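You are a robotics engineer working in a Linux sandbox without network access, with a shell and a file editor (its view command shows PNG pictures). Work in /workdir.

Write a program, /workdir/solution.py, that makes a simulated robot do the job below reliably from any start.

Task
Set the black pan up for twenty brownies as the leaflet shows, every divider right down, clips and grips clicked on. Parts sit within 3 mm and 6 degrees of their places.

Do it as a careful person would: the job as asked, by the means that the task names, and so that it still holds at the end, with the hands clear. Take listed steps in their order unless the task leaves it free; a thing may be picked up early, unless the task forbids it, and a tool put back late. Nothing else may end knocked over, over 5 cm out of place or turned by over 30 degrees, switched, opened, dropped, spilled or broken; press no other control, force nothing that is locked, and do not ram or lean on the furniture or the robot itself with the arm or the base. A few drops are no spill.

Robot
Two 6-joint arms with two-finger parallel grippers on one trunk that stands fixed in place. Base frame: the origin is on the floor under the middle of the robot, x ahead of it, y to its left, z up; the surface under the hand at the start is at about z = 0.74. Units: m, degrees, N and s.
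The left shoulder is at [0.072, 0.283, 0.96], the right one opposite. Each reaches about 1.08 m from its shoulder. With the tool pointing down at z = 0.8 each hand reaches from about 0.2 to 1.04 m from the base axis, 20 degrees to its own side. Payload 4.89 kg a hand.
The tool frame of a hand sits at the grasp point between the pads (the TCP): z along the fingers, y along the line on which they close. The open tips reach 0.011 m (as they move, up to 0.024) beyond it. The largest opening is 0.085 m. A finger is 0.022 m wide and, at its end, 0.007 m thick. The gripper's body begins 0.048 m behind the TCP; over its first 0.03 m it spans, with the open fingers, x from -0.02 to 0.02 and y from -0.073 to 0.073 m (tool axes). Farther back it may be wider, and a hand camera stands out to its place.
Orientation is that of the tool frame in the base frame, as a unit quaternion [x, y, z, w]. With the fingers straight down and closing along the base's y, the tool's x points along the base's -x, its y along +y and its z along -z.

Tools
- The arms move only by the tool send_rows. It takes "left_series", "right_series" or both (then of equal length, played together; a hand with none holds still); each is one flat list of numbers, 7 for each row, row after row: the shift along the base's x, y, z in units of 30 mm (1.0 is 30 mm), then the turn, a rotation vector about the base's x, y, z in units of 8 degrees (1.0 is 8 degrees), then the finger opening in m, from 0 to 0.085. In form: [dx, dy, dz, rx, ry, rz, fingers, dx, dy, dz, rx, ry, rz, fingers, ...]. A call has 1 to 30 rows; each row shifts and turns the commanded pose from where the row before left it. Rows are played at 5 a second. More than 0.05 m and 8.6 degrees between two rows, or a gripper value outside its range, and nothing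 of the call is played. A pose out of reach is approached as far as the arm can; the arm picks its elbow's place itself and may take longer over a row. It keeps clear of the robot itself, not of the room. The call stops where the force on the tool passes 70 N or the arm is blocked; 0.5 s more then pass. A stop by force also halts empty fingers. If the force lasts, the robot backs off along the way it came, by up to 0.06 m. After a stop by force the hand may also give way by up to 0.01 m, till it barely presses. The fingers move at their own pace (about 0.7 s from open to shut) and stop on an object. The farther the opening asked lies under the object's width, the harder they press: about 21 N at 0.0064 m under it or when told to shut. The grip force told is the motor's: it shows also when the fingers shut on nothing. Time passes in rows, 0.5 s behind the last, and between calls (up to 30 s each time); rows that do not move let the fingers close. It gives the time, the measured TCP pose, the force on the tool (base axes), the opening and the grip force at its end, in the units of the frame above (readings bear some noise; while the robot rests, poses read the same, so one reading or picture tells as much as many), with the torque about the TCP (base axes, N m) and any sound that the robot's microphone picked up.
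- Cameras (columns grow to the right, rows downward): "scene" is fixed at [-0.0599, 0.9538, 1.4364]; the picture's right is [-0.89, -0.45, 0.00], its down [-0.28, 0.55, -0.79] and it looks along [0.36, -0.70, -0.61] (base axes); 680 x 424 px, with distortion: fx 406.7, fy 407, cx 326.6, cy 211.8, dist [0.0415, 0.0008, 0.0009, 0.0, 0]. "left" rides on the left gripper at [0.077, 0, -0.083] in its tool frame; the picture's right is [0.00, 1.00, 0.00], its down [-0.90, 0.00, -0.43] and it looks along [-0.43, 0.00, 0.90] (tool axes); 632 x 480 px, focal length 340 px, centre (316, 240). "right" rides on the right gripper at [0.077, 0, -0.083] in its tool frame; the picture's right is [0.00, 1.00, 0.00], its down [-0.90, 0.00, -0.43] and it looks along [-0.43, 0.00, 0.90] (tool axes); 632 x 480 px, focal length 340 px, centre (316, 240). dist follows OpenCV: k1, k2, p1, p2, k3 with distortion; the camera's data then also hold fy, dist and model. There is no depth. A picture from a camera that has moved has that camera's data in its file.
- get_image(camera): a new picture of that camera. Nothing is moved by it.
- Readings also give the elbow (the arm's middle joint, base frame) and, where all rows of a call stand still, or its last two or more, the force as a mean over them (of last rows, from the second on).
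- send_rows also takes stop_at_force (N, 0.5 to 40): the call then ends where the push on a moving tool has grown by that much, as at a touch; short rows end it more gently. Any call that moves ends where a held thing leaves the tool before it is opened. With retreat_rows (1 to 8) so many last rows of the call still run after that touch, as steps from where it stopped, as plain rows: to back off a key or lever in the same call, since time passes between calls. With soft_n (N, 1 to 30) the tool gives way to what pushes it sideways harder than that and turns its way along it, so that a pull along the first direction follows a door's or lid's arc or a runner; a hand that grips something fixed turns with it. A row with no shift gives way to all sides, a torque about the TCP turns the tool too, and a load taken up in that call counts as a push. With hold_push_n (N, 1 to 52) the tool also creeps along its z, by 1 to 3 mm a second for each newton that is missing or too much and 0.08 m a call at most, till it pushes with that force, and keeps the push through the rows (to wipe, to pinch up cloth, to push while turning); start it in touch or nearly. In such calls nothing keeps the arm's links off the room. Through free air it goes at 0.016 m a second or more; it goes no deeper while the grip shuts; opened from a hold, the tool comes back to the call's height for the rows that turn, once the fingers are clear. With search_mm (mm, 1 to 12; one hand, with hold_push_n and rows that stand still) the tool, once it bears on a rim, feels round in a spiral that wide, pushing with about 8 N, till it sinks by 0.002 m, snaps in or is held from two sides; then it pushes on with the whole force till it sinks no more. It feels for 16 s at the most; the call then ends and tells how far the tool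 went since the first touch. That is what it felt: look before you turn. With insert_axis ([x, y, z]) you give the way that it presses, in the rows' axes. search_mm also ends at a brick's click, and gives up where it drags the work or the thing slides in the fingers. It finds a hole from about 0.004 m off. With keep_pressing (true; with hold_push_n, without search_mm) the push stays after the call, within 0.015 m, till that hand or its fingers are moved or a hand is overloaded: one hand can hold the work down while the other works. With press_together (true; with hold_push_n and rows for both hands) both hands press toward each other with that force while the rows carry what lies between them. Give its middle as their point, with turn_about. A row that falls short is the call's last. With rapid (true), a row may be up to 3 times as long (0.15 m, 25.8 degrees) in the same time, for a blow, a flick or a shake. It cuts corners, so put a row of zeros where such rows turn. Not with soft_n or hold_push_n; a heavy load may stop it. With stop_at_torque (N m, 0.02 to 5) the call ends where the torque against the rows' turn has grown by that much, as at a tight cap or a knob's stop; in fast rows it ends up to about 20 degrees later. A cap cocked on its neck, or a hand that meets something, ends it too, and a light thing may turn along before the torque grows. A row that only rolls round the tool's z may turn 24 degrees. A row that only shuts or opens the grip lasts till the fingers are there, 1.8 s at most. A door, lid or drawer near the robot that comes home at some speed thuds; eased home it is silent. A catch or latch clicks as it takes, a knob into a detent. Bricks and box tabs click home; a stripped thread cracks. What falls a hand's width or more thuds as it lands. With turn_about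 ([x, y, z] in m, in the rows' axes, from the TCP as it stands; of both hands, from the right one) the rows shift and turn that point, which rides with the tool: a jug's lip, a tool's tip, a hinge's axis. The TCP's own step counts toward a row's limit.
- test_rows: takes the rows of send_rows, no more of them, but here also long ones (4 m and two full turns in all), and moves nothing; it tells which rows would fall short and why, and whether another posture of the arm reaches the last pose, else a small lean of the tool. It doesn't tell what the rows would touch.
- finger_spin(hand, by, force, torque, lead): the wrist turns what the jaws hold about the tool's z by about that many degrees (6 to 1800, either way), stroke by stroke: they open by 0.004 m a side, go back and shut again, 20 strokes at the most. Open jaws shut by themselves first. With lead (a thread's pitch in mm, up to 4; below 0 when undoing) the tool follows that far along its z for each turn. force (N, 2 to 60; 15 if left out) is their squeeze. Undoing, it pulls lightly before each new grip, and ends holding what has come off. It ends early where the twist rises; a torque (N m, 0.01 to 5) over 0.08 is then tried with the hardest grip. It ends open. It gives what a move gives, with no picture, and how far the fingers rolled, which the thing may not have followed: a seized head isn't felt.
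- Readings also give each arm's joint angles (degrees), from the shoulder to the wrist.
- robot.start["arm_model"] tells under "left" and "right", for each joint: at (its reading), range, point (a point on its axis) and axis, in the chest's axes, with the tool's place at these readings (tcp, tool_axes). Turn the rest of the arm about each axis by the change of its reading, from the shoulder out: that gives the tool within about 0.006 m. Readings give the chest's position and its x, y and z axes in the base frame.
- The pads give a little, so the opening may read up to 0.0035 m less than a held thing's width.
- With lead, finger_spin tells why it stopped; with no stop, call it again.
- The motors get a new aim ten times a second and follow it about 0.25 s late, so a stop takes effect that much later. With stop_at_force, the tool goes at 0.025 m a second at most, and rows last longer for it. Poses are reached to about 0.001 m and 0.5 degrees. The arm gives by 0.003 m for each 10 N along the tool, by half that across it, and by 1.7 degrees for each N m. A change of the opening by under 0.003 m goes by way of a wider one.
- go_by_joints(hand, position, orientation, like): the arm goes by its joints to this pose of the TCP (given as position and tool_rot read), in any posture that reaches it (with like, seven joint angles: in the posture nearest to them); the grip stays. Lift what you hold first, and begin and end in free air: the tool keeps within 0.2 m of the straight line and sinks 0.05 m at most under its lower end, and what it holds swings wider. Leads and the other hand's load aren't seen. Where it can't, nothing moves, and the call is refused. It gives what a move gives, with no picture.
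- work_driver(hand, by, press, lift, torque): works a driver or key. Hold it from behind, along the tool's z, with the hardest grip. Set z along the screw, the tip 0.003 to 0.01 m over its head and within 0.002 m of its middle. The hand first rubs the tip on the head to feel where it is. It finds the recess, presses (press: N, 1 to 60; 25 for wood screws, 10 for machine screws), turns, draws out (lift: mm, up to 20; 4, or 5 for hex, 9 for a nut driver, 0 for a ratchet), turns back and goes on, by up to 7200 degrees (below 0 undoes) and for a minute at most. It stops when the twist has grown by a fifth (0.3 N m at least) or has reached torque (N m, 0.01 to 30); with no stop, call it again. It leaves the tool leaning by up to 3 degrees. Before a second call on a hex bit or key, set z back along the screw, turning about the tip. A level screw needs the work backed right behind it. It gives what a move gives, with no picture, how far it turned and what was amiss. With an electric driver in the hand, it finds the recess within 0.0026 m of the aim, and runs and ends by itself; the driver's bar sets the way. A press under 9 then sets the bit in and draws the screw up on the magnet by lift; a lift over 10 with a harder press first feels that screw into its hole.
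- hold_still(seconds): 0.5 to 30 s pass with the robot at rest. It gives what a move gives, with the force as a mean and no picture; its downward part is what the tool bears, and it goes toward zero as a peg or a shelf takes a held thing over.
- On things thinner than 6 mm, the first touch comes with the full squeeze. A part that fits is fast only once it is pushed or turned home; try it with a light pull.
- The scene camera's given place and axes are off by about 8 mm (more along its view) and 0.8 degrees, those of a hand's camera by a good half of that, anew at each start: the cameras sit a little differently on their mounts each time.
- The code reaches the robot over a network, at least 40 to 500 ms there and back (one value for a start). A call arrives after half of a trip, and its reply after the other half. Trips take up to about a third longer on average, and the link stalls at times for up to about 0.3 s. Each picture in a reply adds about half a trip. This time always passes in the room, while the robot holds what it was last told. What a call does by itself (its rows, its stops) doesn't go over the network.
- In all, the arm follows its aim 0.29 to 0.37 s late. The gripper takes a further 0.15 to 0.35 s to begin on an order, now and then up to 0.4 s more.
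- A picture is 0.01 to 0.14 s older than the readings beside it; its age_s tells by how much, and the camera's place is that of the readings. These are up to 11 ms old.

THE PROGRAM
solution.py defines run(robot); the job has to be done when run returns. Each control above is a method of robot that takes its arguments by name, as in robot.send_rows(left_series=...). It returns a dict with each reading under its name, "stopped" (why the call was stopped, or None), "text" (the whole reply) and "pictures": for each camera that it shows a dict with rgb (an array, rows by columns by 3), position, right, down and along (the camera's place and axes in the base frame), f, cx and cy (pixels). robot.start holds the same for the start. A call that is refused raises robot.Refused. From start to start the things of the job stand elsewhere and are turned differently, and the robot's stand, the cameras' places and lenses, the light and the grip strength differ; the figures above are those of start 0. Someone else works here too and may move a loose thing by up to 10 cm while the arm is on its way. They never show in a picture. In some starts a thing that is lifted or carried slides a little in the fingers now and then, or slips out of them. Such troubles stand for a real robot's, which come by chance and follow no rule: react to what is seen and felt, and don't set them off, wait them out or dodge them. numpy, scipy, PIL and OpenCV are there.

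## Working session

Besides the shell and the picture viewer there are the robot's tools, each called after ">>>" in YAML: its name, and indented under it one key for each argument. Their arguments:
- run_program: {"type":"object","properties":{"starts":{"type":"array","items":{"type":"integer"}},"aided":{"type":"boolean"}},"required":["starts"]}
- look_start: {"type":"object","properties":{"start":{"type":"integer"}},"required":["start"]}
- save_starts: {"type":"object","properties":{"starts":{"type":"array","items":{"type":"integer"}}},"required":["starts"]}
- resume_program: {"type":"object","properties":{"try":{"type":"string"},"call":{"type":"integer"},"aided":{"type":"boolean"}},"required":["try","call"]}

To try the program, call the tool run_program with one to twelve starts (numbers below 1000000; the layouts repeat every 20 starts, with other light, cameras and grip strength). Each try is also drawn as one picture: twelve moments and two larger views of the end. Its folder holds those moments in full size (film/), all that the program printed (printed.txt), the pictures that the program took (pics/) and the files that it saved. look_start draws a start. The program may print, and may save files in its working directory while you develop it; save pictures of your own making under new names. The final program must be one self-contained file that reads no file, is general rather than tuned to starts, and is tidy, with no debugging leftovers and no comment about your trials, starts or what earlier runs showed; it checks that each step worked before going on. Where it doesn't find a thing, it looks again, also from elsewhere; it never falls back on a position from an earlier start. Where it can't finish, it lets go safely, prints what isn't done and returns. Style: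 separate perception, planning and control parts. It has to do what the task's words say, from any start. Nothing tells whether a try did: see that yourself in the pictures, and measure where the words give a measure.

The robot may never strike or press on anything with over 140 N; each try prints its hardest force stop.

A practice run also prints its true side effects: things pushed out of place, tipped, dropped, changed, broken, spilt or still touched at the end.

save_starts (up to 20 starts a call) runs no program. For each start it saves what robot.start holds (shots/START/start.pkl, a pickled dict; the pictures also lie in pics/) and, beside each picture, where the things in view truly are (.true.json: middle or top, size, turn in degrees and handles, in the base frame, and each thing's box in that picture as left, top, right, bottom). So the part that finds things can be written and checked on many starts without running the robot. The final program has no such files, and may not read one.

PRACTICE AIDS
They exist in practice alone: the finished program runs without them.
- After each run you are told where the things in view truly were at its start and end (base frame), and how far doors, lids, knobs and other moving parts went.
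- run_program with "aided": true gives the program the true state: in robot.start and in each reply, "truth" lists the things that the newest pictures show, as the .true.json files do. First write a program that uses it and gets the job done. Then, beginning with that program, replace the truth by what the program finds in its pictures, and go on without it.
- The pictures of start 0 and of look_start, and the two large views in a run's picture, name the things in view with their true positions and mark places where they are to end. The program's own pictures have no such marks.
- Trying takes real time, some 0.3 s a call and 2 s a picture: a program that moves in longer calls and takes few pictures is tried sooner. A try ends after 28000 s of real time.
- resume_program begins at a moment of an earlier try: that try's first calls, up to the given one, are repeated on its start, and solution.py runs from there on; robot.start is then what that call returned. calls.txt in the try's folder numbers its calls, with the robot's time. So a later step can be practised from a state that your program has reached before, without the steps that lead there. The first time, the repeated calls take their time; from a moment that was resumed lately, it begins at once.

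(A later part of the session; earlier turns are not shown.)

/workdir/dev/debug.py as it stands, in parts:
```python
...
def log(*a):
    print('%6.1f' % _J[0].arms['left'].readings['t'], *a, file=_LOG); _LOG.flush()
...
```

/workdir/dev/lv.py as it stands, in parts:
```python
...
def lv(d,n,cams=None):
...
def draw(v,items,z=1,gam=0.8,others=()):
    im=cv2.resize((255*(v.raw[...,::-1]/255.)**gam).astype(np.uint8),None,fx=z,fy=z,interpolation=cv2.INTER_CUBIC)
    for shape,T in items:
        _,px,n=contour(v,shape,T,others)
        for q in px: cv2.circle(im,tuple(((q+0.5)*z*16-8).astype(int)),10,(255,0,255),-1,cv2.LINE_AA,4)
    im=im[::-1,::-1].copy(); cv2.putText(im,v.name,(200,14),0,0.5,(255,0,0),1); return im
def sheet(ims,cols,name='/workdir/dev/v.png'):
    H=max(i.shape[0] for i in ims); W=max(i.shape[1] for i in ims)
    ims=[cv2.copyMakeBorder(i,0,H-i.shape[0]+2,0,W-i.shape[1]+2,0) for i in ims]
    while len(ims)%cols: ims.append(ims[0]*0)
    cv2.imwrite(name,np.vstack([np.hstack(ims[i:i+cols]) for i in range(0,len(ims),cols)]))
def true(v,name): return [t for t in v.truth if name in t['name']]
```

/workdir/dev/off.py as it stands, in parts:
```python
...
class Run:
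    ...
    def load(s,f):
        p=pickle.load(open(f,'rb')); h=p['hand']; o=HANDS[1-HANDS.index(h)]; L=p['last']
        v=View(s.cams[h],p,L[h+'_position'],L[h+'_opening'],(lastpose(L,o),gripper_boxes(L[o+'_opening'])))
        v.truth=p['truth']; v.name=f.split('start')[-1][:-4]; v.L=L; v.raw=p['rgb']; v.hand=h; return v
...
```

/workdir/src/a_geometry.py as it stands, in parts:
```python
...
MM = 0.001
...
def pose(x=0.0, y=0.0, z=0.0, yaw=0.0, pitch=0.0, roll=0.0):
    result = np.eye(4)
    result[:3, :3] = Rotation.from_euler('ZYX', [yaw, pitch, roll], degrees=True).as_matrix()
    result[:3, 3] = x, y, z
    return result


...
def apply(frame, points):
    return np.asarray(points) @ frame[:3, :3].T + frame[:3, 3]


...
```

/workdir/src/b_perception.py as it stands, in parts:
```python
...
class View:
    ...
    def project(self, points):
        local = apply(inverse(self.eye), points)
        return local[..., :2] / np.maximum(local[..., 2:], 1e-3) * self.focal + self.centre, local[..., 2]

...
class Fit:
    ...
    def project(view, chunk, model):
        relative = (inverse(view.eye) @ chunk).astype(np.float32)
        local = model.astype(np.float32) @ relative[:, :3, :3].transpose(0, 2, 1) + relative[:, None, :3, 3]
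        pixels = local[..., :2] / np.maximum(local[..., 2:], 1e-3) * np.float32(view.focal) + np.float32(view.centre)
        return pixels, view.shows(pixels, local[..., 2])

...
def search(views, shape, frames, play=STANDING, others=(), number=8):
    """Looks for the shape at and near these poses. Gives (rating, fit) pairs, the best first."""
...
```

```bash
cd /workdir && cat dev/debug.py dev/x_drop.py dev/lv.py dev/t7.py; ls runs; ls runs/015_start16 | head -30
```

```text
# ---- development harness (not part of the program) ----
import pickle as _pk, traceback as _tb, time as _time
np.set_printoptions(precision=1, suppress=True, linewidth=220)
_LOG = open('log.txt', 'w'); _N = [0]; _J = [None]; _TRUTH = {}
def log(*a):
    print('%6.1f' % _J[0].arms['left'].readings['t'], *a, file=_LOG); _LOG.flush()
def _e(T):
    u = untwist(T); return np.r_[u[:3] * 1000, np.degrees(u[3:])]
_KEY = {'pan': 'baking pan', 'insert': 'insert', 'holder': 'holder'}
def _true(thing):
    L = [t for t in _J[0].arms['left'].readings.get('truth') or [] if _KEY.get(thing.shape.name, thing.shape.name) in t['name']]
    if not L or thing.pose is None: return ''
    t = min(L, key=lambda t: np.linalg.norm(t['centre'] - thing.middle))
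    return 'err %s yaw %.1f tilt %.1f/%s' % ((thing.middle - t['centre']) * 1000, wrap(heading(thing.pose) - t['yaw'], 90), tilt(thing.pose), t['tilt'])
_look = Arm.look
def look(self):
    get = self.robot.get_image; keep = {}
    reply = get(camera=self.hand); self.readings.update(reply); p = reply['pictures'][self.hand]
    other = (self.other.pose, gripper_boxes(self.other.opening))
    v = View(self.camera, p, self.pose[:3, 3], self.opening, other)
    _N[0] += 1; v.n = _N[0]
    ok, png = cv2.imencode('.png', p['rgb'][..., ::-1]); open('%03d.png' % _N[0], 'wb').write(png.tobytes())
    _pk.dump(dict(pic={k: x for k, x in p.items() if k != 'rgb'}, hand=self.hand, tcp=self.pose[:3, 3], opening=self.opening, other=other, truth=reply.get('truth'),
                  mount=self.camera.mount, white=self.camera.white, t=self.readings['t'],
                  world=[(t.shape.name, t.pose, t.lost, self.world.things.index(t.on) if t.on else None) for t in self.world.things]), open('%03d.pkl' % _N[0], 'wb'))
    log('   pic', _N[0], self.hand)
    return v
Arm.look = look
def _wrap(cls, name, before=None, after=None):
    f = getattr(cls, name)
    def g(self, *a, **k):
        s = before(self, *a, **k) if before else None
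        try: r = f(self, *a, **k)
        except Setback as e:
            if not getattr(e, 'seen', 0): log('SETBACK in', name, e); e.seen = 1
            raise
        if after: after(self, s, r, *a, **k)
        return r
    setattr(cls, name, g)
_FITS = []
_fit0 = fit
def fit(*a, **k):
    r = _fit0(*a, **k); _FITS.append(r); return r
def _sup(): return ' '.join('%.2f/%d' % (f.support, f.count) for f in sorted(_FITS, key=lambda f: -f.support)[:2])
def _clear(self, *a, **k): _FITS.clear()
def _b_refit(self, views, thing, *a, **k): _FITS.clear(); return thing.pose.copy()
_wrap(Job, 'refit', _b_refit, lambda self, s, r, views, thing, *a, **k: log('  refit', thing.shape.name, _sup(), _e(inverse(s) @ thing.pose), _true(thing)))
_wrap(Job, 'confirm', _clear, lambda self, s, r, views, thing: log('  confirm', thing.shape.name, _sup(), _true(thing)))
_wrap(Job, 'spot', lambda self, *a, **k: (_FITS.clear(), _time.time())[1], lambda self, s, r, views, thing, *a, **k: log('  spot', thing.shape.name, r, _sup(), _true(thing), '%.0fs' % (_time.time() - s)))
_wrap(Job, 'lose', lambda self, thing: log('  lose', thing.shape.name, _sup(), _true(thing)))
_wrap(Job, 'fill', lambda self, seat: log('== fill', seat.shape.name, seat.frame[:3, 3] * 1000))
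_wrap(Job, 'find', lambda self, thing: log(' find', thing.shape.name))
_wrap(Job, 'pick', lambda self, arm, part, g, *a, **k: log(' pick', arm.hand, part.shape.name, part.middle * 1000, 'roll', g.roll, 'at', g.frame[:3, 3] * 1000, 'att', attitude(arm.hand, part.pose @ g.frame)),
      lambda self, s, r, arm, part, g, *a, **k: log('  held', arm.opening, arm.readings[arm.hand + '_finger_force'], _e(arm.load.pose @ g.frame)))
for _m in ('lean_in', 'slot_in', 'click_on'):
    _wrap(Job, _m, None, lambda self, s, r, arm, seat, home, *a, _m=_m: log(' ', _m, r, _e(inverse(home) @ arm.pose @ arm.load.pose), arm.sounds))
_wrap(Job, 'press_down', None, lambda self, s, r, arm, home, *a: log('  press', r))
_wrap(Arm, 'feel', None, lambda self, s, r, goal, force, *a, **k: log('    feel', force, r, _e(inverse(goal) @ self.pose), self.readings[self.hand + '_wrist_force'], self.readings[self.hand + '_ft_torque']))
_wrap(Arm, 'settle', lambda self, goal: self.readings['t'], lambda self, s, r, goal: log('    settle %.1fs' % (self.readings['t'] - s), _e(inverse(goal) @ self.pose)))
_wrap(Arm, 'move', None, None)
_wrap(Arm, 'reaches', None, lambda self, s, r, *g: r or log('    no reach', self.hand, g[-1][:3, 3] * 1000, attitude(self.hand, g[-1])))
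def run(robot):
    _J[0] = job = Job(robot)
    try: job.run() if 'experiment' not in globals() else experiment(job, robot)
    except Exception: print(_tb.format_exc()[-900:]); log(_tb.format_exc())

# drop data: drops one long, one short, one clip and one grip on the way, looks, and goes on
def drop_on_way(job, arm, goal, share):
    way = [arm.pose] + route(job.world, arm.hand, arm.pose, goal, 0.002, arm.load)
    frames = [f for a, b in zip(way, way[1:]) for f in between(arm.hand, a, b, 0.012)[1:]]
    k = max(2, int(share * len(frames)))
    for a in way[1:2]: arm.move(a)
    frames = [f for f in frames[:k] if f[2, 3] >= arm.pose[2, 3] - 0.03][-1:]
    if frames and len(way) > 2: arm.move(frames[0])
    part = arm.load.part; arm.load = None; part.lost = True
    arm.grip(arm.opening + 0.012); arm.grip(arm.opening + 0.012); arm.move(raised(arm.pose, 0.04))
    return part
def experiment(job, robot):
    rng = np.random.default_rng(int(abs(robot.start['left_position'][0]) * 1e4) + int(robot.start['pictures']['left']['rgb'].sum() % 1000))
    job.attempt(job.survey)
    victims = [1 + rng.integers(3), 4 + rng.integers(4), 8 + rng.integers(2), 10 + rng.integers(2)]
    for i, seat in enumerate(job.seats):
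        if i not in victims:
            if i < 8 and not job.attempt(job.fill, seat): return
            continue
        try:
            part = job.choose(seat); arm, grasp, turn = job.plan(part, seat); job.pick(arm, part, grasp)
            share = rng.uniform(0.1, 1)
            drop_on_way(job, arm, arm.load.tool_at(raised(seat.pose @ turn, seat.lip + 0.018)), share)
        except Setback as e:
            log('natural', e); share = -1
        place = np.r_[part.middle[:2], TABLE_Z + 0.02]; n = _N[0]
        arm = job.use('left' if place[1] > 0.05 else 'right')
        job.look_round(arm, place, [(-75, 20, 0.38), (0, 25, 0.38), (0, 0, 0.4), (75, 20, 0.38)])
        T = [t for t in arm.readings['truth'] if part.shape.name in t['name']]
        log('DROP', job.world.things.index(part), part.shape.name, 'share %.2f' % share, 'pics', n + 1, _N[0], place, [(t['centre'], t['yaw'], t['tilt'], t['foot_top_z']) for t in T if t['tilt'] > 2 or 'divider' not in t['name']])
        seat.part = part
        part.gone = True
_fill1 = Job.fill
def _fill(self, seat):
    for t in self.world.things:
        if t.lost and not getattr(t, 'gone', 0): self.find(t)
    part = self.choose(seat); arm, grasp, turn = self.plan(part, seat); self.pick(arm, part, grasp); self.place(arm, seat, turn)
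Job.fill = _fill
# load views saved by the harness
import pickle,glob,time,sys,os
for f in ('a_geometry','b_perception','c_planning'): exec(open('/workdir/src/%s.py'%f).read())
np.set_printoptions(precision=2,suppress=True,linewidth=200)
SH={s.name:s for s in globals().values() if isinstance(s,Shape)}
def lv(d,n,cams=None):
    d=d if d.startswith('/') else '/workdir/runs/'+d
    p=pickle.load(open('%s/%03d.pkl'%(d,n),'rb')); rgb=cv2.imread('%s/%03d.png'%(d,n))[...,::-1]
    cam=(cams or {}).get(p['hand'])
    if cam is None:
        cam=Camera(); cam.mount,cam.white=p['mount'],p['white']
        if cams is not None: cams[p['hand']]=cam
    v=View(cam,dict(p['pic'],rgb=rgb),p['tcp'],p['opening'],p['other']); v.raw=rgb; v.truth=p['truth']; v.hand=p['hand']; v.name='%s/%d'%(d.split('/')[-1],n)
    w=World()
    for t,(name,fr,lost,on) in zip(w.things,p['world']): t.pose,t.lost,t.on=fr,lost,(None if on is None else w.things[on])
    v.world=w; return v
def draw(v,items,z=1,gam=0.8,others=()):
    im=cv2.resize((255*(v.raw[...,::-1]/255.)**gam).astype(np.uint8),None,fx=z,fy=z,interpolation=cv2.INTER_CUBIC)
    for shape,T in items:
        _,px,n=contour(v,shape,T,others)
        for q in px: cv2.circle(im,tuple(((q+0.5)*z*16-8).astype(int)),10,(255,0,255),-1,cv2.LINE_AA,4)
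    im=im[::-1,::-1].copy(); cv2.putText(im,v.name,(200,14),0,0.5,(255,0,0),1); return im
def sheet(ims,cols,name='/workdir/dev/v.png'):
    H=max(i.shape[0] for i in ims); W=max(i.shape[1] for i in ims)
    ims=[cv2.copyMakeBorder(i,0,H-i.shape[0]+2,0,W-i.shape[1]+2,0) for i in ims]
    while len(ims)%cols: ims.append(ims[0]*0)
    cv2.imwrite(name,np.vstack([np.hstack(ims[i:i+cols]) for i in range(0,len(ims),cols)]))
def true(v,name): return [t for t in v.truth if name in t['name']]
exec(open('/workdir/dev/lv.py').read())
import re
from multiprocessing import Pool
cv2.setNumThreads(1)
cases=[]
for d in sorted(glob.glob('/workdir/runs/015_*')):
    for l in open(d+'/log.txt'):
        m=re.search(r'DROP (\d+) (.*) share (\S+) pics (\d+) (\d+)',l)
        if m: cases.append((d,int(m[1]),range(int(m[4]),int(m[5])+1)))
def work(case):
    d,i,ns=case; cams={}; V=[lv(d,n,cams) for n in ns]; w=V[0].world; t=w.things[i]; S=t.shape; t0=time.time(); oth=w.others(t)
    for v in V: v.discount(oth)
    fr=fallen_poses(V,S,t.middle,0.22); t1=time.time()
    F=search(V,S,fr,ANY_WAY,oth,number=10); cl=lambda f:w.clearance(S.boxes,f.pose,t)*1000
    txt='%s %s %d %.0f+%.0fs '%(d[-2:],S.name[:6],len(fr),t1-t0,time.time()-t1)+' '.join('%.2f/%.2f/%.0f'%(a,f.support,cl(f)) for a,f in F[:4])
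    G=[f for a,f in F if cl(f)>-3]
    if not G: return txt,V[0].raw[:260,:320]*0
    T=right_way_round(V,S,G[0].pose,oth); c=apply(T,S.middle)
    tr=min([x for v in V for x in true(v,S.name)],key=lambda x:np.linalg.norm(x['centre']-c))
    txt+=' | err %s tilt %.0f/%s sl %s'%(((c-tr['centre'])*1000).round(),tilt(T),tr['tilt'],[None if x is None else round(float(x),2) for x in [slit_contrast(V,S,T@pose(*S.middle,roll=r)@pose(*-S.middle)) for r in ((0,180) if S in (LONG,SHORT) else (0,90,180,270))]])
    v=V[1]; im=draw(v,[(S,T)],others=oth); p=(v.size-1-v.project(c)[0]).astype(int)
    im=cv2.copyMakeBorder(im,200,200,200,200,0)[p[1]+70:p[1]+330,p[0]+40:p[0]+360].copy(); cv2.putText(im,txt[:10],(3,14),0,0.5,(255,0,0),1)
    return txt,im
if len(sys.argv)>1: cases=[cases[int(k)] for k in sys.argv[1:]]
with Pool(2) as P: R=P.map(work,cases,1)
for k,(t,_) in enumerate(R): print(k,t)
sheet([i for _,i in R],5)
002_start0
003_start0
004_start0
005_start0
006_start0
007_start0
008_start0
009_start0
010_start0
011_start1
011_start2
012_start10
012_start11
012_start12
012_start13
012_start14
012_start3
012_start4
012_start5
012_start6
012_start7
012_start8
012_start9
013_start0
013_start5
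014_start0
014_start5
015_start15
015_start16
015_start17
015_start18
015_start19
015_start4
015_start5
015_start8
001.pkl
001.png
002.pkl
002.png
003.pkl
003.png
004.pkl
004.png
005.pkl
005.png
006.pkl
006.png
007.pkl
007.png
008.pkl
008.png
009.pkl
009.png
010.pkl
010.png
011.pkl
011.png
012.pkl
012.png
013.pkl
013.png
014.pkl
014.png
015.pkl
015.png
```

View /workdir/start0/pics/000_scene.png

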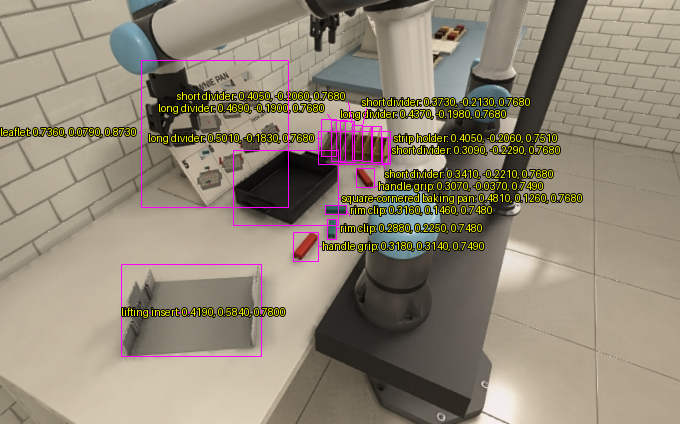

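```bash
cd /workdir && python3 - <<'E'
exec(open('dev/lv.py').read())
v=lv('015_start16',2)
for t in v.truth:
    if 'leaf' in t['name'] or 'holder' in t['name']: print(t)
import json
for s in (0,3,7,16):
    for t in json.load(open(glob.glob('shots/%d/pics/*scene.true.json'%s)[0])):
        if 'leaf' in t['name']: print(t)
E
grep -n "pic\|refit holder" runs/015_start16/log.txt | head -16
python3 - <<'E'
exec(open('/workdir/dev/lv.py').read())
sheet([draw(lv('015_start16',n),[]) for n in (1,2,4,8,9,11)],3)
E
```

```text
{'name': 'leaflet', 'centre': [0.723, 0.124, 0.873], 'size': [0.42, 0.193, 0.265], 'yaw': -96.0, 'tilt': 0, 'foot_top_z': [0.74, 1.005]}
{'name': 'strip holder', 'centre': [0.401, -0.241, 0.751], 'size': [0.16, 0.236, 0.022], 'yaw': -72.0, 'tilt': 0, 'foot_top_z': [0.74, 0.762]}
1:   6.5    pic 1 left
2:  13.4    pic 2 right
3:  22.6    pic 3 right
4:  26.8    pic 4 right
5:  31.1    pic 5 right
6:  33.7    pic 6 right
7:  43.0    pic 7 left
8:  47.3    pic 8 left
9:  51.5    pic 9 left
10:  54.1    pic 10 left
17:  92.3    pic 11 right
18:  96.6    pic 12 right
19:  96.6   refit holder 0.76/409 0.76/409 [-0.1 -0.1 -0.  -0.   0.  -0.1] err [ 0.5  0.1 -0. ] yaw -0.4 tilt 0.0/0
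20:  96.6   refit holder 1.00/272 [ 0. -0. -0. -0.  0.  0.] err [ 0.5  0.2 -0. ] yaw -0.4 tilt 0.0/0
21: 104.1  pick left insert [469.2 523.4 780. ] roll 0 at [117.5   0.   78.9] att [ -0.   -0.   37.6 -73.3]
22: 106.8    pic 13 leftTraceback (most recent call last):
  File "<stdin>", line 8, in <module>
TypeError: string indices must be integers, not 'str'
```

View /workdir/dev/v.png

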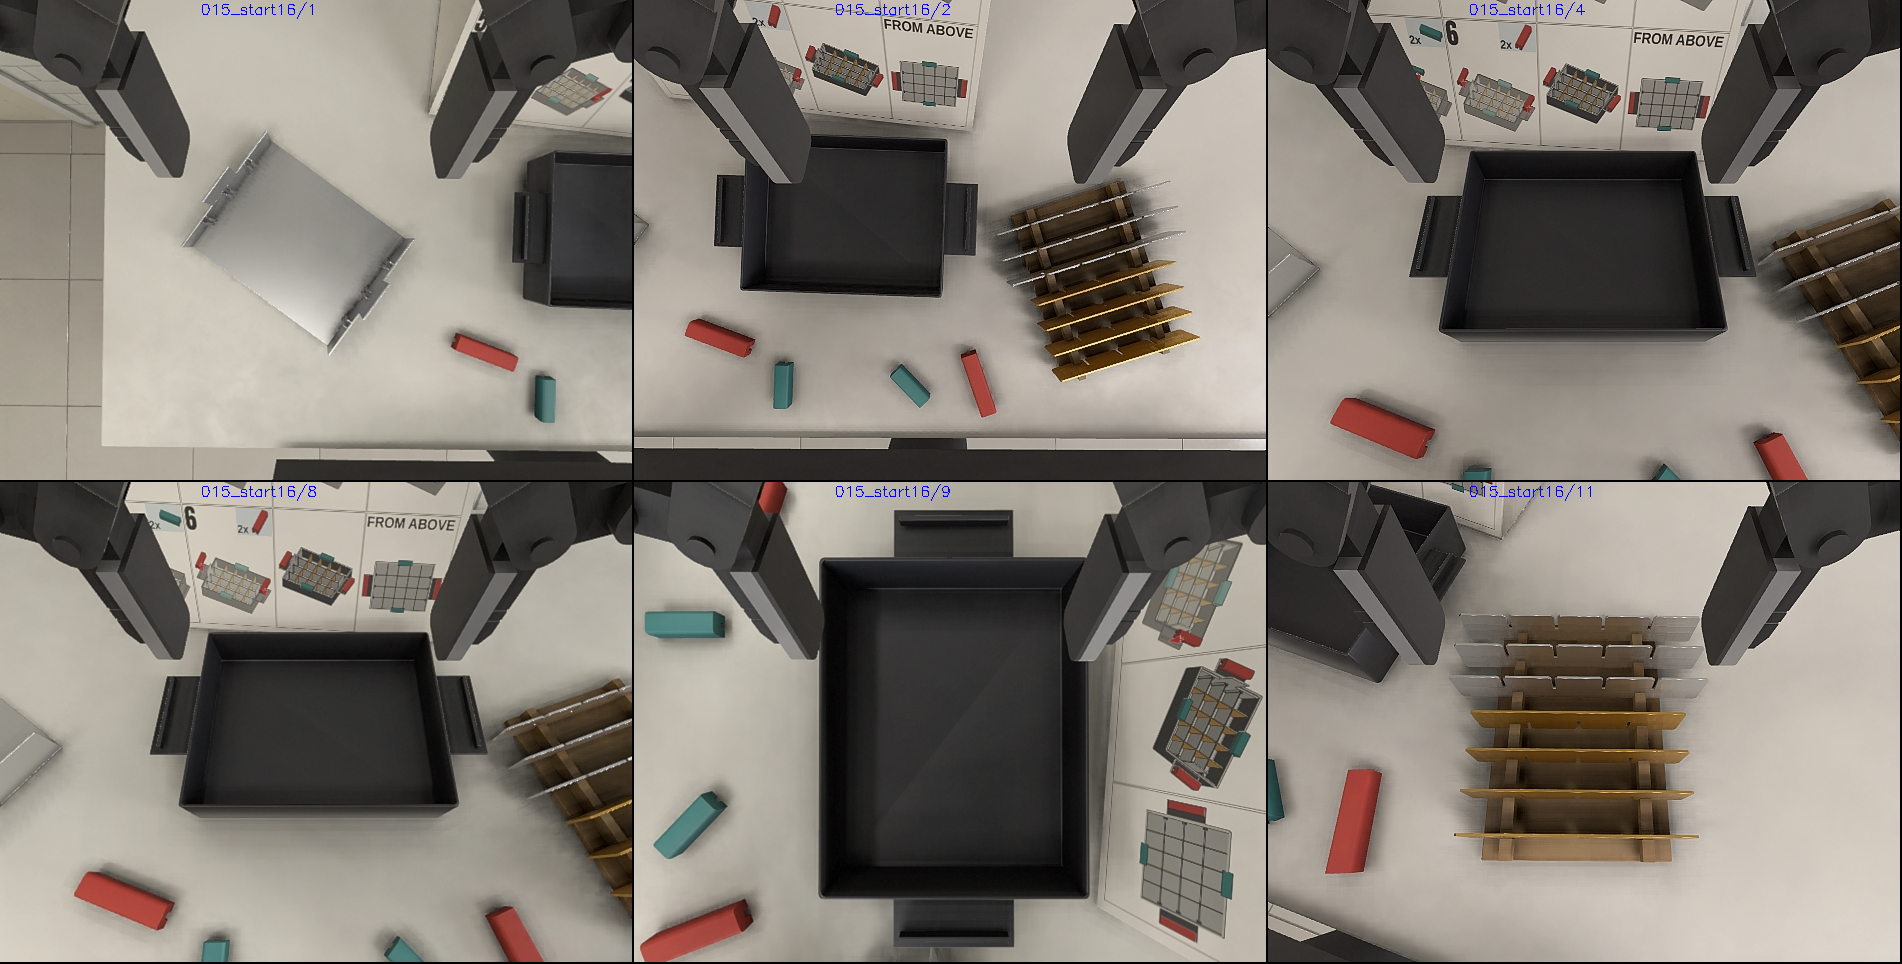

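```bash
cd /workdir && ls shots | tr '\n' ' '; ls shots/0/pics; python3 - <<'E'
exec(open('dev/lv.py').read())
import json
def rect(v,T,ang,y0):
    # board plane: x along, leaning back by ang from the front foot line y0
    u,w=np.meshgrid(np.arange(-240,240,1.0),np.arange(330,-20,-1.0))
    P=np.stack([u,y0+w*np.sin(np.radians(ang)),w*np.cos(np.radians(ang))],-1)*MM
    px,d=v.project(apply(T,P.reshape(-1,3))); px=px.reshape(*u.shape,2).astype(np.float32)
    return cv2.remap(v.raw[...,::-1].copy(),px[...,0],px[...,1],cv2.INTER_LINEAR)
ims=[]
for run in ('015_start16','015_start4','015_start8'):
    t=true(lv(run,2),'leaflet')[0]; T=pose(*t['centre'][:2],0.74,t['yaw']); print(t)
    for n in (2,4,9):
        im=rect(lv(run,n),T,27,-96.5)
        for x in (30,450): cv2.line(im,(x,0),(x,349),(255,0,0),1)
        cv2.line(im,(0,330),(479,330),(255,0,0),1)
        ims.append(im)
sheet(ims,3)
E
```

```text
0 1 10 11 12 13 14 15 16 17 18 19 2 3 4 5 6 7 8 9 000_left.json
000_left.png
000_left.true.json
000_right.json
000_right.png
000_right.true.json
000_scene.json
000_scene.png
000_scene.true.json
{'name': 'leaflet', 'centre': [0.723, 0.124, 0.873], 'size': [0.42, 0.193, 0.265], 'yaw': -96.0, 'tilt': 0, 'foot_top_z': [0.74, 1.005]}Traceback (most recent call last):
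  File "<stdin>", line 11, in <module>
IndexError: list index out of range
```

View /workdir/dev/v.png

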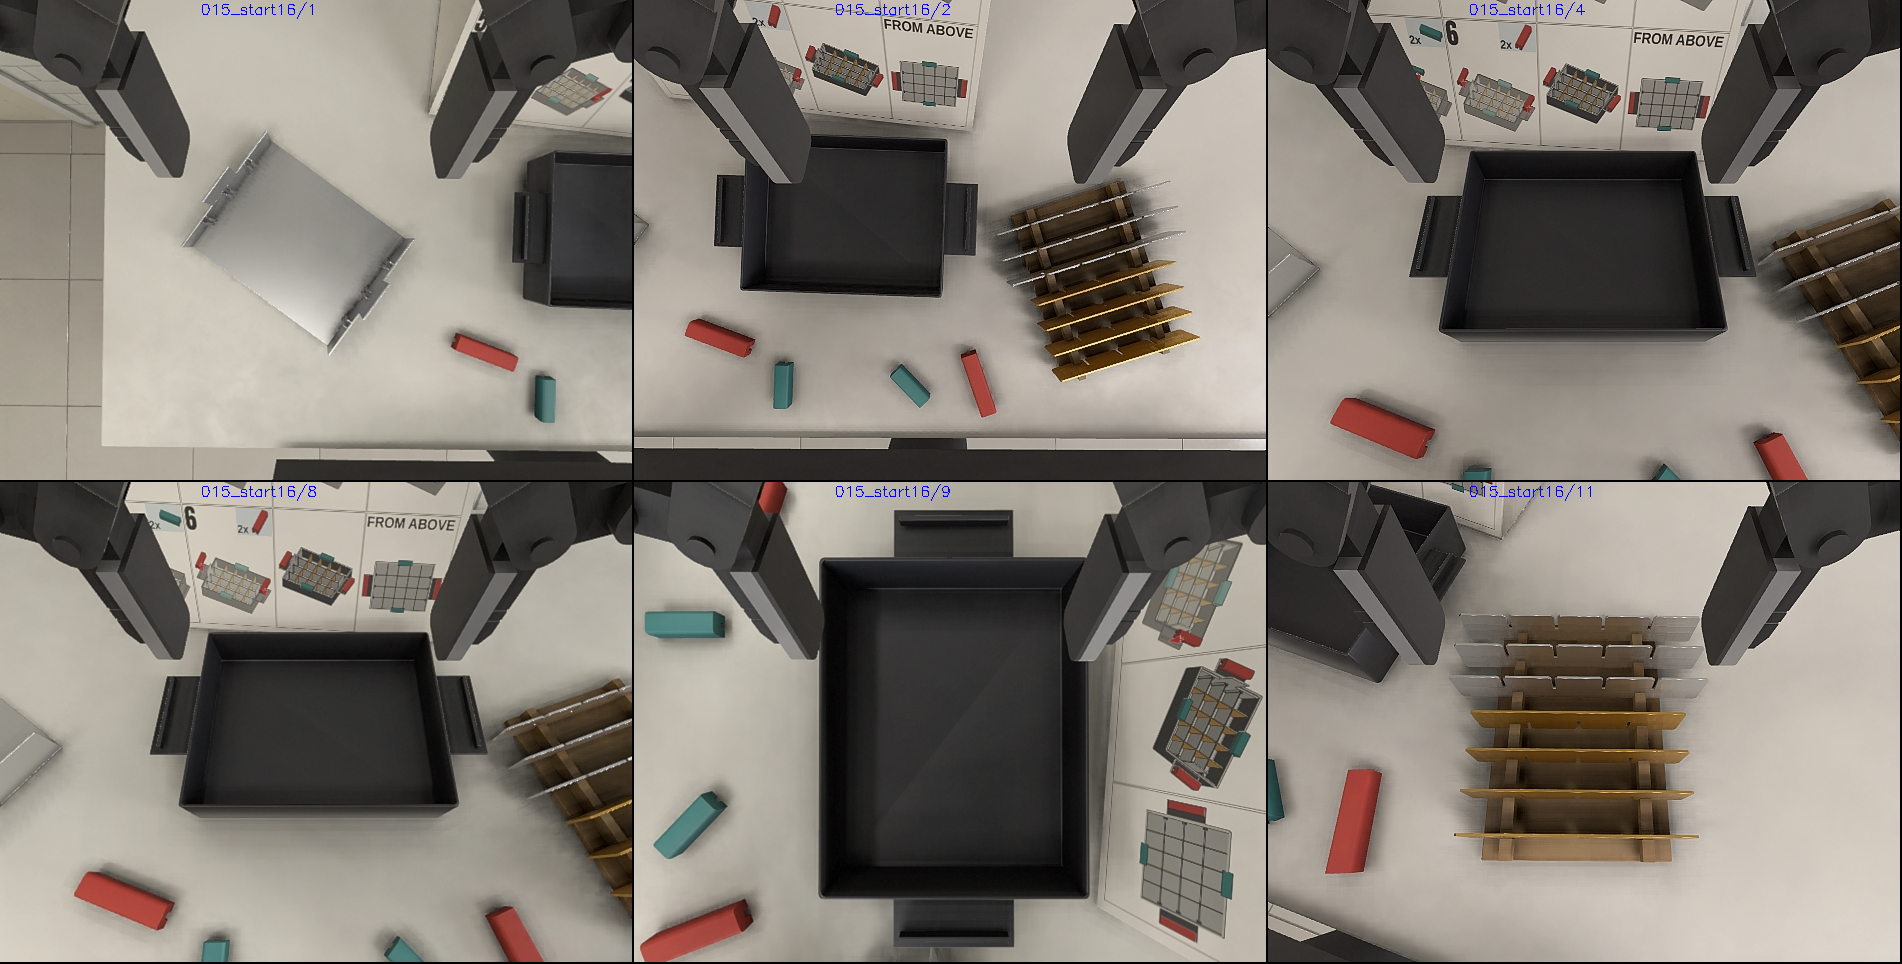

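```bash
cd /workdir && cat > dev/t8.py <<'E'
exec(open('/workdir/dev/lv.py').read())
import json
def leaf(run):
    s=int(run.split('start')[1])%20
    for f in glob.glob('/workdir/shots/%d/pics/*.true.json'%s):
        J=json.load(open(f)); L=J if isinstance(J,list) else [x for v in J.values() if isinstance(v,list) for x in v]
        for t in L:
            if isinstance(t,dict) and 'leaf' in t.get('name',''): return t
def rect(v,T,ang,y0):
    u,w=np.meshgrid(np.arange(-240,240,1.0),np.arange(330,-20,-1.0))
    P=np.stack([u,y0+w*np.sin(np.radians(ang)),w*np.cos(np.radians(ang))],-1)*MM
    px,d=v.project(apply(T,P.reshape(-1,3))); px=px.reshape(*u.shape,2).astype(np.float32)
    return cv2.remap(v.raw[...,::-1].copy(),px[...,0],px[...,1],cv2.INTER_LINEAR)
if __name__=='__main__':
  ims=[]
  for run in ('015_start16','015_start4','015_start8'):
    t=leaf(run); T=pose(*t['centre'][:2],0.74,t['yaw']); print(t)
    for n in (2,4,9):
        im=rect(lv(run,n),T,27,-96.5)
        for x in (30,450): cv2.line(im,(x,0),(x,349),(255,0,0),1)
        cv2.line(im,(0,330),(479,330),(255,0,0),1)
        ims.append(im)
  sheet(ims,3)
E
python3 dev/t8.py
```

```text
{'name': 'leaflet', 'centre': [0.723, 0.124, 0.873], 'size': [0.42, 0.193, 0.265], 'yaw': -96.0, 'tilt': 0, 'foot_top_z': [0.74, 1.005], 'box': [121, 78, 273, 242]}
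{'name': 'leaflet', 'centre': [0.848, 0.118, 0.873], 'size': [0.42, 0.193, 0.265], 'yaw': -90.0, 'tilt': 0, 'foot_top_z': [0.74, 1.005], 'box': [284, -9, 482, 196]}
{'name': 'leaflet', 'centre': [0.723, 0.181, 0.873], 'size': [0.42, 0.193, 0.265], 'yaw': -89.0, 'tilt': 0, 'foot_top_z': [0.74, 1.005], 'box': [159, 50, 301, 212]}
```

View /workdir/dev/v.png

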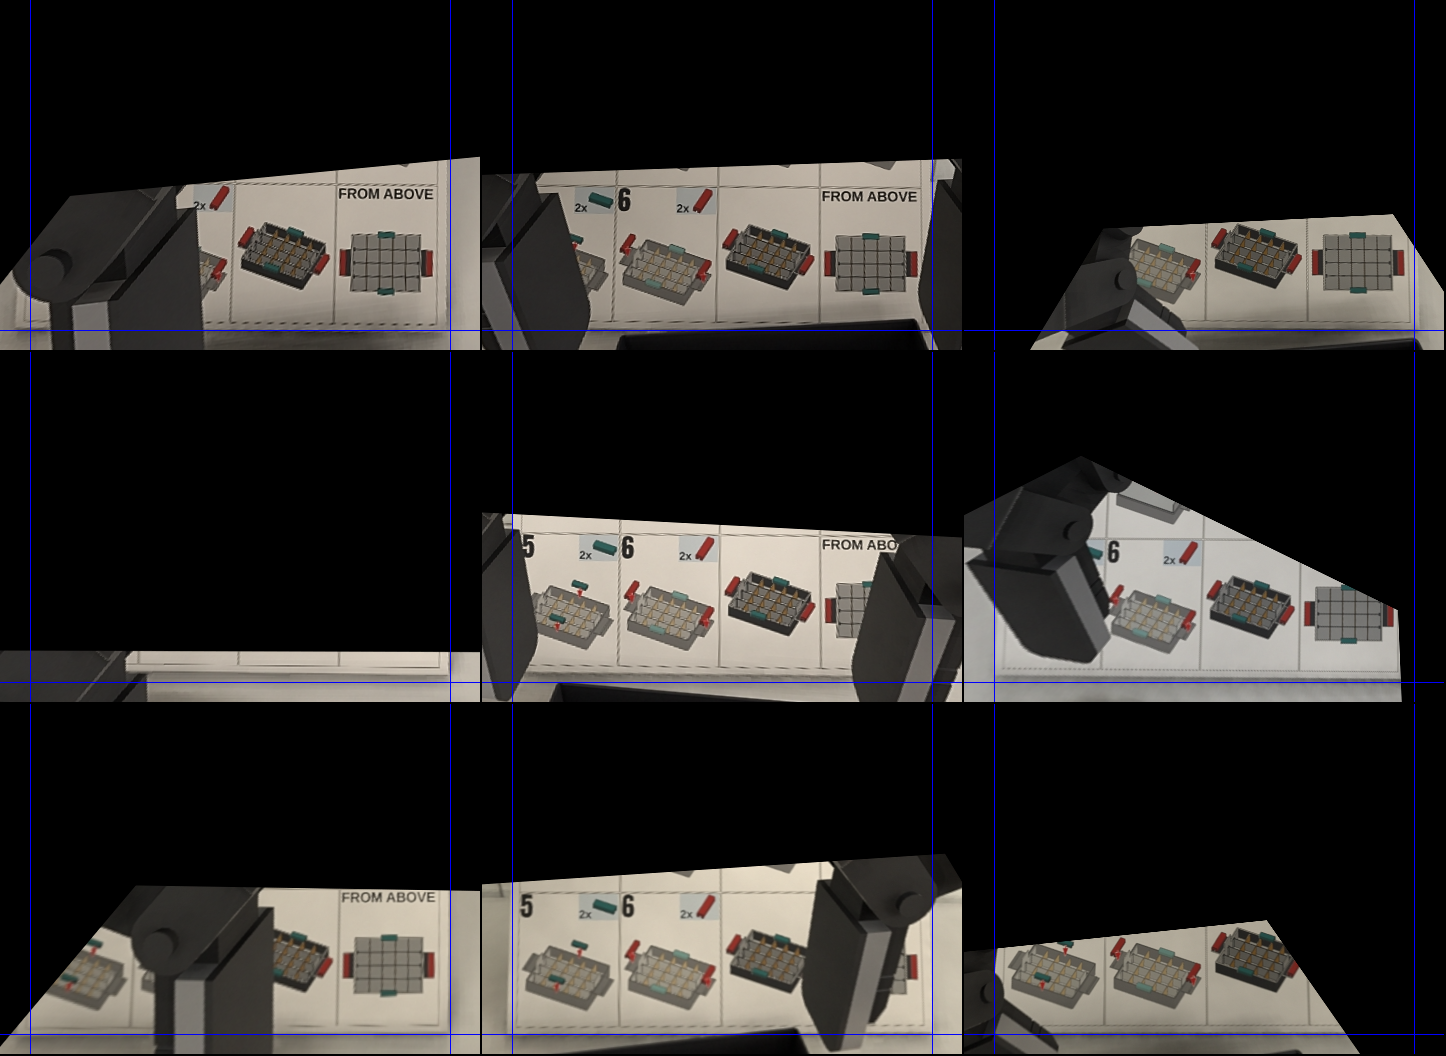

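```bash
cd /workdir && grep -h DROP runs/015_*/log.txt | cut -c1-230; cat > dev/t9.py <<'E'
exec(open('/workdir/dev/lv.py').read())
import re
ims=[]
for d in sorted(glob.glob('/workdir/runs/015_*')):
    for l in open(d+'/log.txt'):
        m=re.search(r'DROP (\d+) (long.*) share (\S+) pics (\d+) (\d+)',l)
        if m:
            for n in (int(m[4]),int(m[4])+1):
                v=lv(d,n); im=draw(v,[]); ims.append(im[90:440,80:552].copy()); cv2.putText(ims[-1],v.name,(3,14),0,0.5,(255,0,0),1)
sheet(ims,4)
E
python3 dev/t9.py
```

```text
 238.0 DROP 4 long divider share 0.10 pics 23 26 [ 0.5 -0.2  0.8] [([0.496, -0.236, 0.776], -118.0, 8, [0.744, 0.808])]
 363.2 DROP 8 short divider share 0.61 pics 37 40 [0.4 0.  0.8] [([0.442, -0.034, 0.741], -175.0, 90, [0.74, 0.742])]
 488.3 DROP 10 rim clip share 0.48 pics 51 54 [0.4 0.2 0.8] [([0.399, 0.158, 0.76], 90.0, 90, [0.75, 0.77]), ([0.261, 0.105, 0.748], -164.0, 0, [0.74, 0.756])]
 531.2 DROP 11 handle grip share 0.45 pics 57 60 [ 0.3 -0.   0.8] [([0.282, 0.298, 0.749], -90.0, 0, [0.74, 0.758]), ([0.306, -0.007, 0.749], 166.0, 0, [0.74, 0.758])]
 284.5 DROP 5 long divider share 0.54 pics 27 30 [ 0.5 -0.1  0.8] [([0.441, -0.12, 0.778], -67.0, 98, [0.748, 0.807])]
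 322.5 DROP 7 short divider share 0.54 pics 33 36 [ 0.4 -0.1  0.8] [([0.469, -0.183, 0.763], -21.0, 104, [0.749, 0.777])]
 492.9 DROP 10 rim clip share 0.75 pics 51 54 [0.3 0.1 0.8] [([0.257, 0.181, 0.748], -2.0, 0, [0.74, 0.756]), ([0.313, 0.069, 0.748], 72.0, 180, [0.74, 0.756])]
 535.5 DROP 11 handle grip share 0.55 pics 57 60 [ 0.4 -0.1  0.8] [([0.321, 0.267, 0.749], -20.0, 0, [0.74, 0.758]), ([0.376, -0.085, 0.751], -78.0, 90, [0.74, 0.762])]
 188.7 DROP 5 long divider share 0.99 pics 19 22 [0.5 0.2 0.8] []
 410.7 DROP 9 short divider share 0.80 pics 41 44 [0.5 0.1 0.8] [([0.546, 0.106, 0.79], 178.0, 29, [0.772, 0.808])]
 497.3 DROP 10 rim clip share 0.61 pics 51 54 [0.5 0.1 0.8] [([0.361, 0.225, 0.748], -118.0, 0, [0.74, 0.756]), ([0.508, 0.137, 0.798], 92.0, 0, [0.79, 0.806])]
 536.5 DROP 11 handle grip share 0.35 pics 57 60 [ 0.4 -0.   0.8] [([0.354, 0.297, 0.749], -91.0, 0, [0.74, 0.758]), ([0.336, -0.016, 0.749], 142.0, 180, [0.74, 0.758])]
 291.0 DROP 5 long divider share 0.71 pics 27 30 [0.5 0.1 0.8] []
 416.7 DROP 9 short divider share 0.35 pics 41 44 [ 0.4 -0.1  0.8] [([0.41, -0.079, 0.754], -60.0, 92, [0.74, 0.768])]
 502.5 DROP 12 rim clip share 0.38 pics 51 54 [0.3 0.1 0.8] [([0.249, 0.247, 0.748], -96.0, 0, [0.74, 0.756]), ([0.274, 0.06, 0.75], 105.0, 90, [0.74, 0.76])]
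 538.3 DROP 13 handle grip share 0.69 pics 57 60 [0.4 0.3 0.8] [([0.409, 0.335, 0.782], -175.0, 90, [0.74, 0.824]), ([0.259, -0.033, 0.749], 9.0, 0, [0.74, 0.758])]
 197.8 DROP 5 long divider share 0.45 pics 18 21 [ 0.6 -0.1  0.8] [([0.571, -0.117, 0.788], -108.0, 47, [0.751, 0.826])]
 304.1 DROP 5 long divider share 0.99 pics 27 30 [0.5 0.1 0.8] [([0.495, 0.123, 0.79], -93.0, 11, [0.75, 0.831])]
 253.5 DROP 3 long divider share 0.87 pics 23 26 [0.5 0.2 0.8] [([0.48, 0.186, 0.815], -81.0, 24, [0.749, 0.88])]
```

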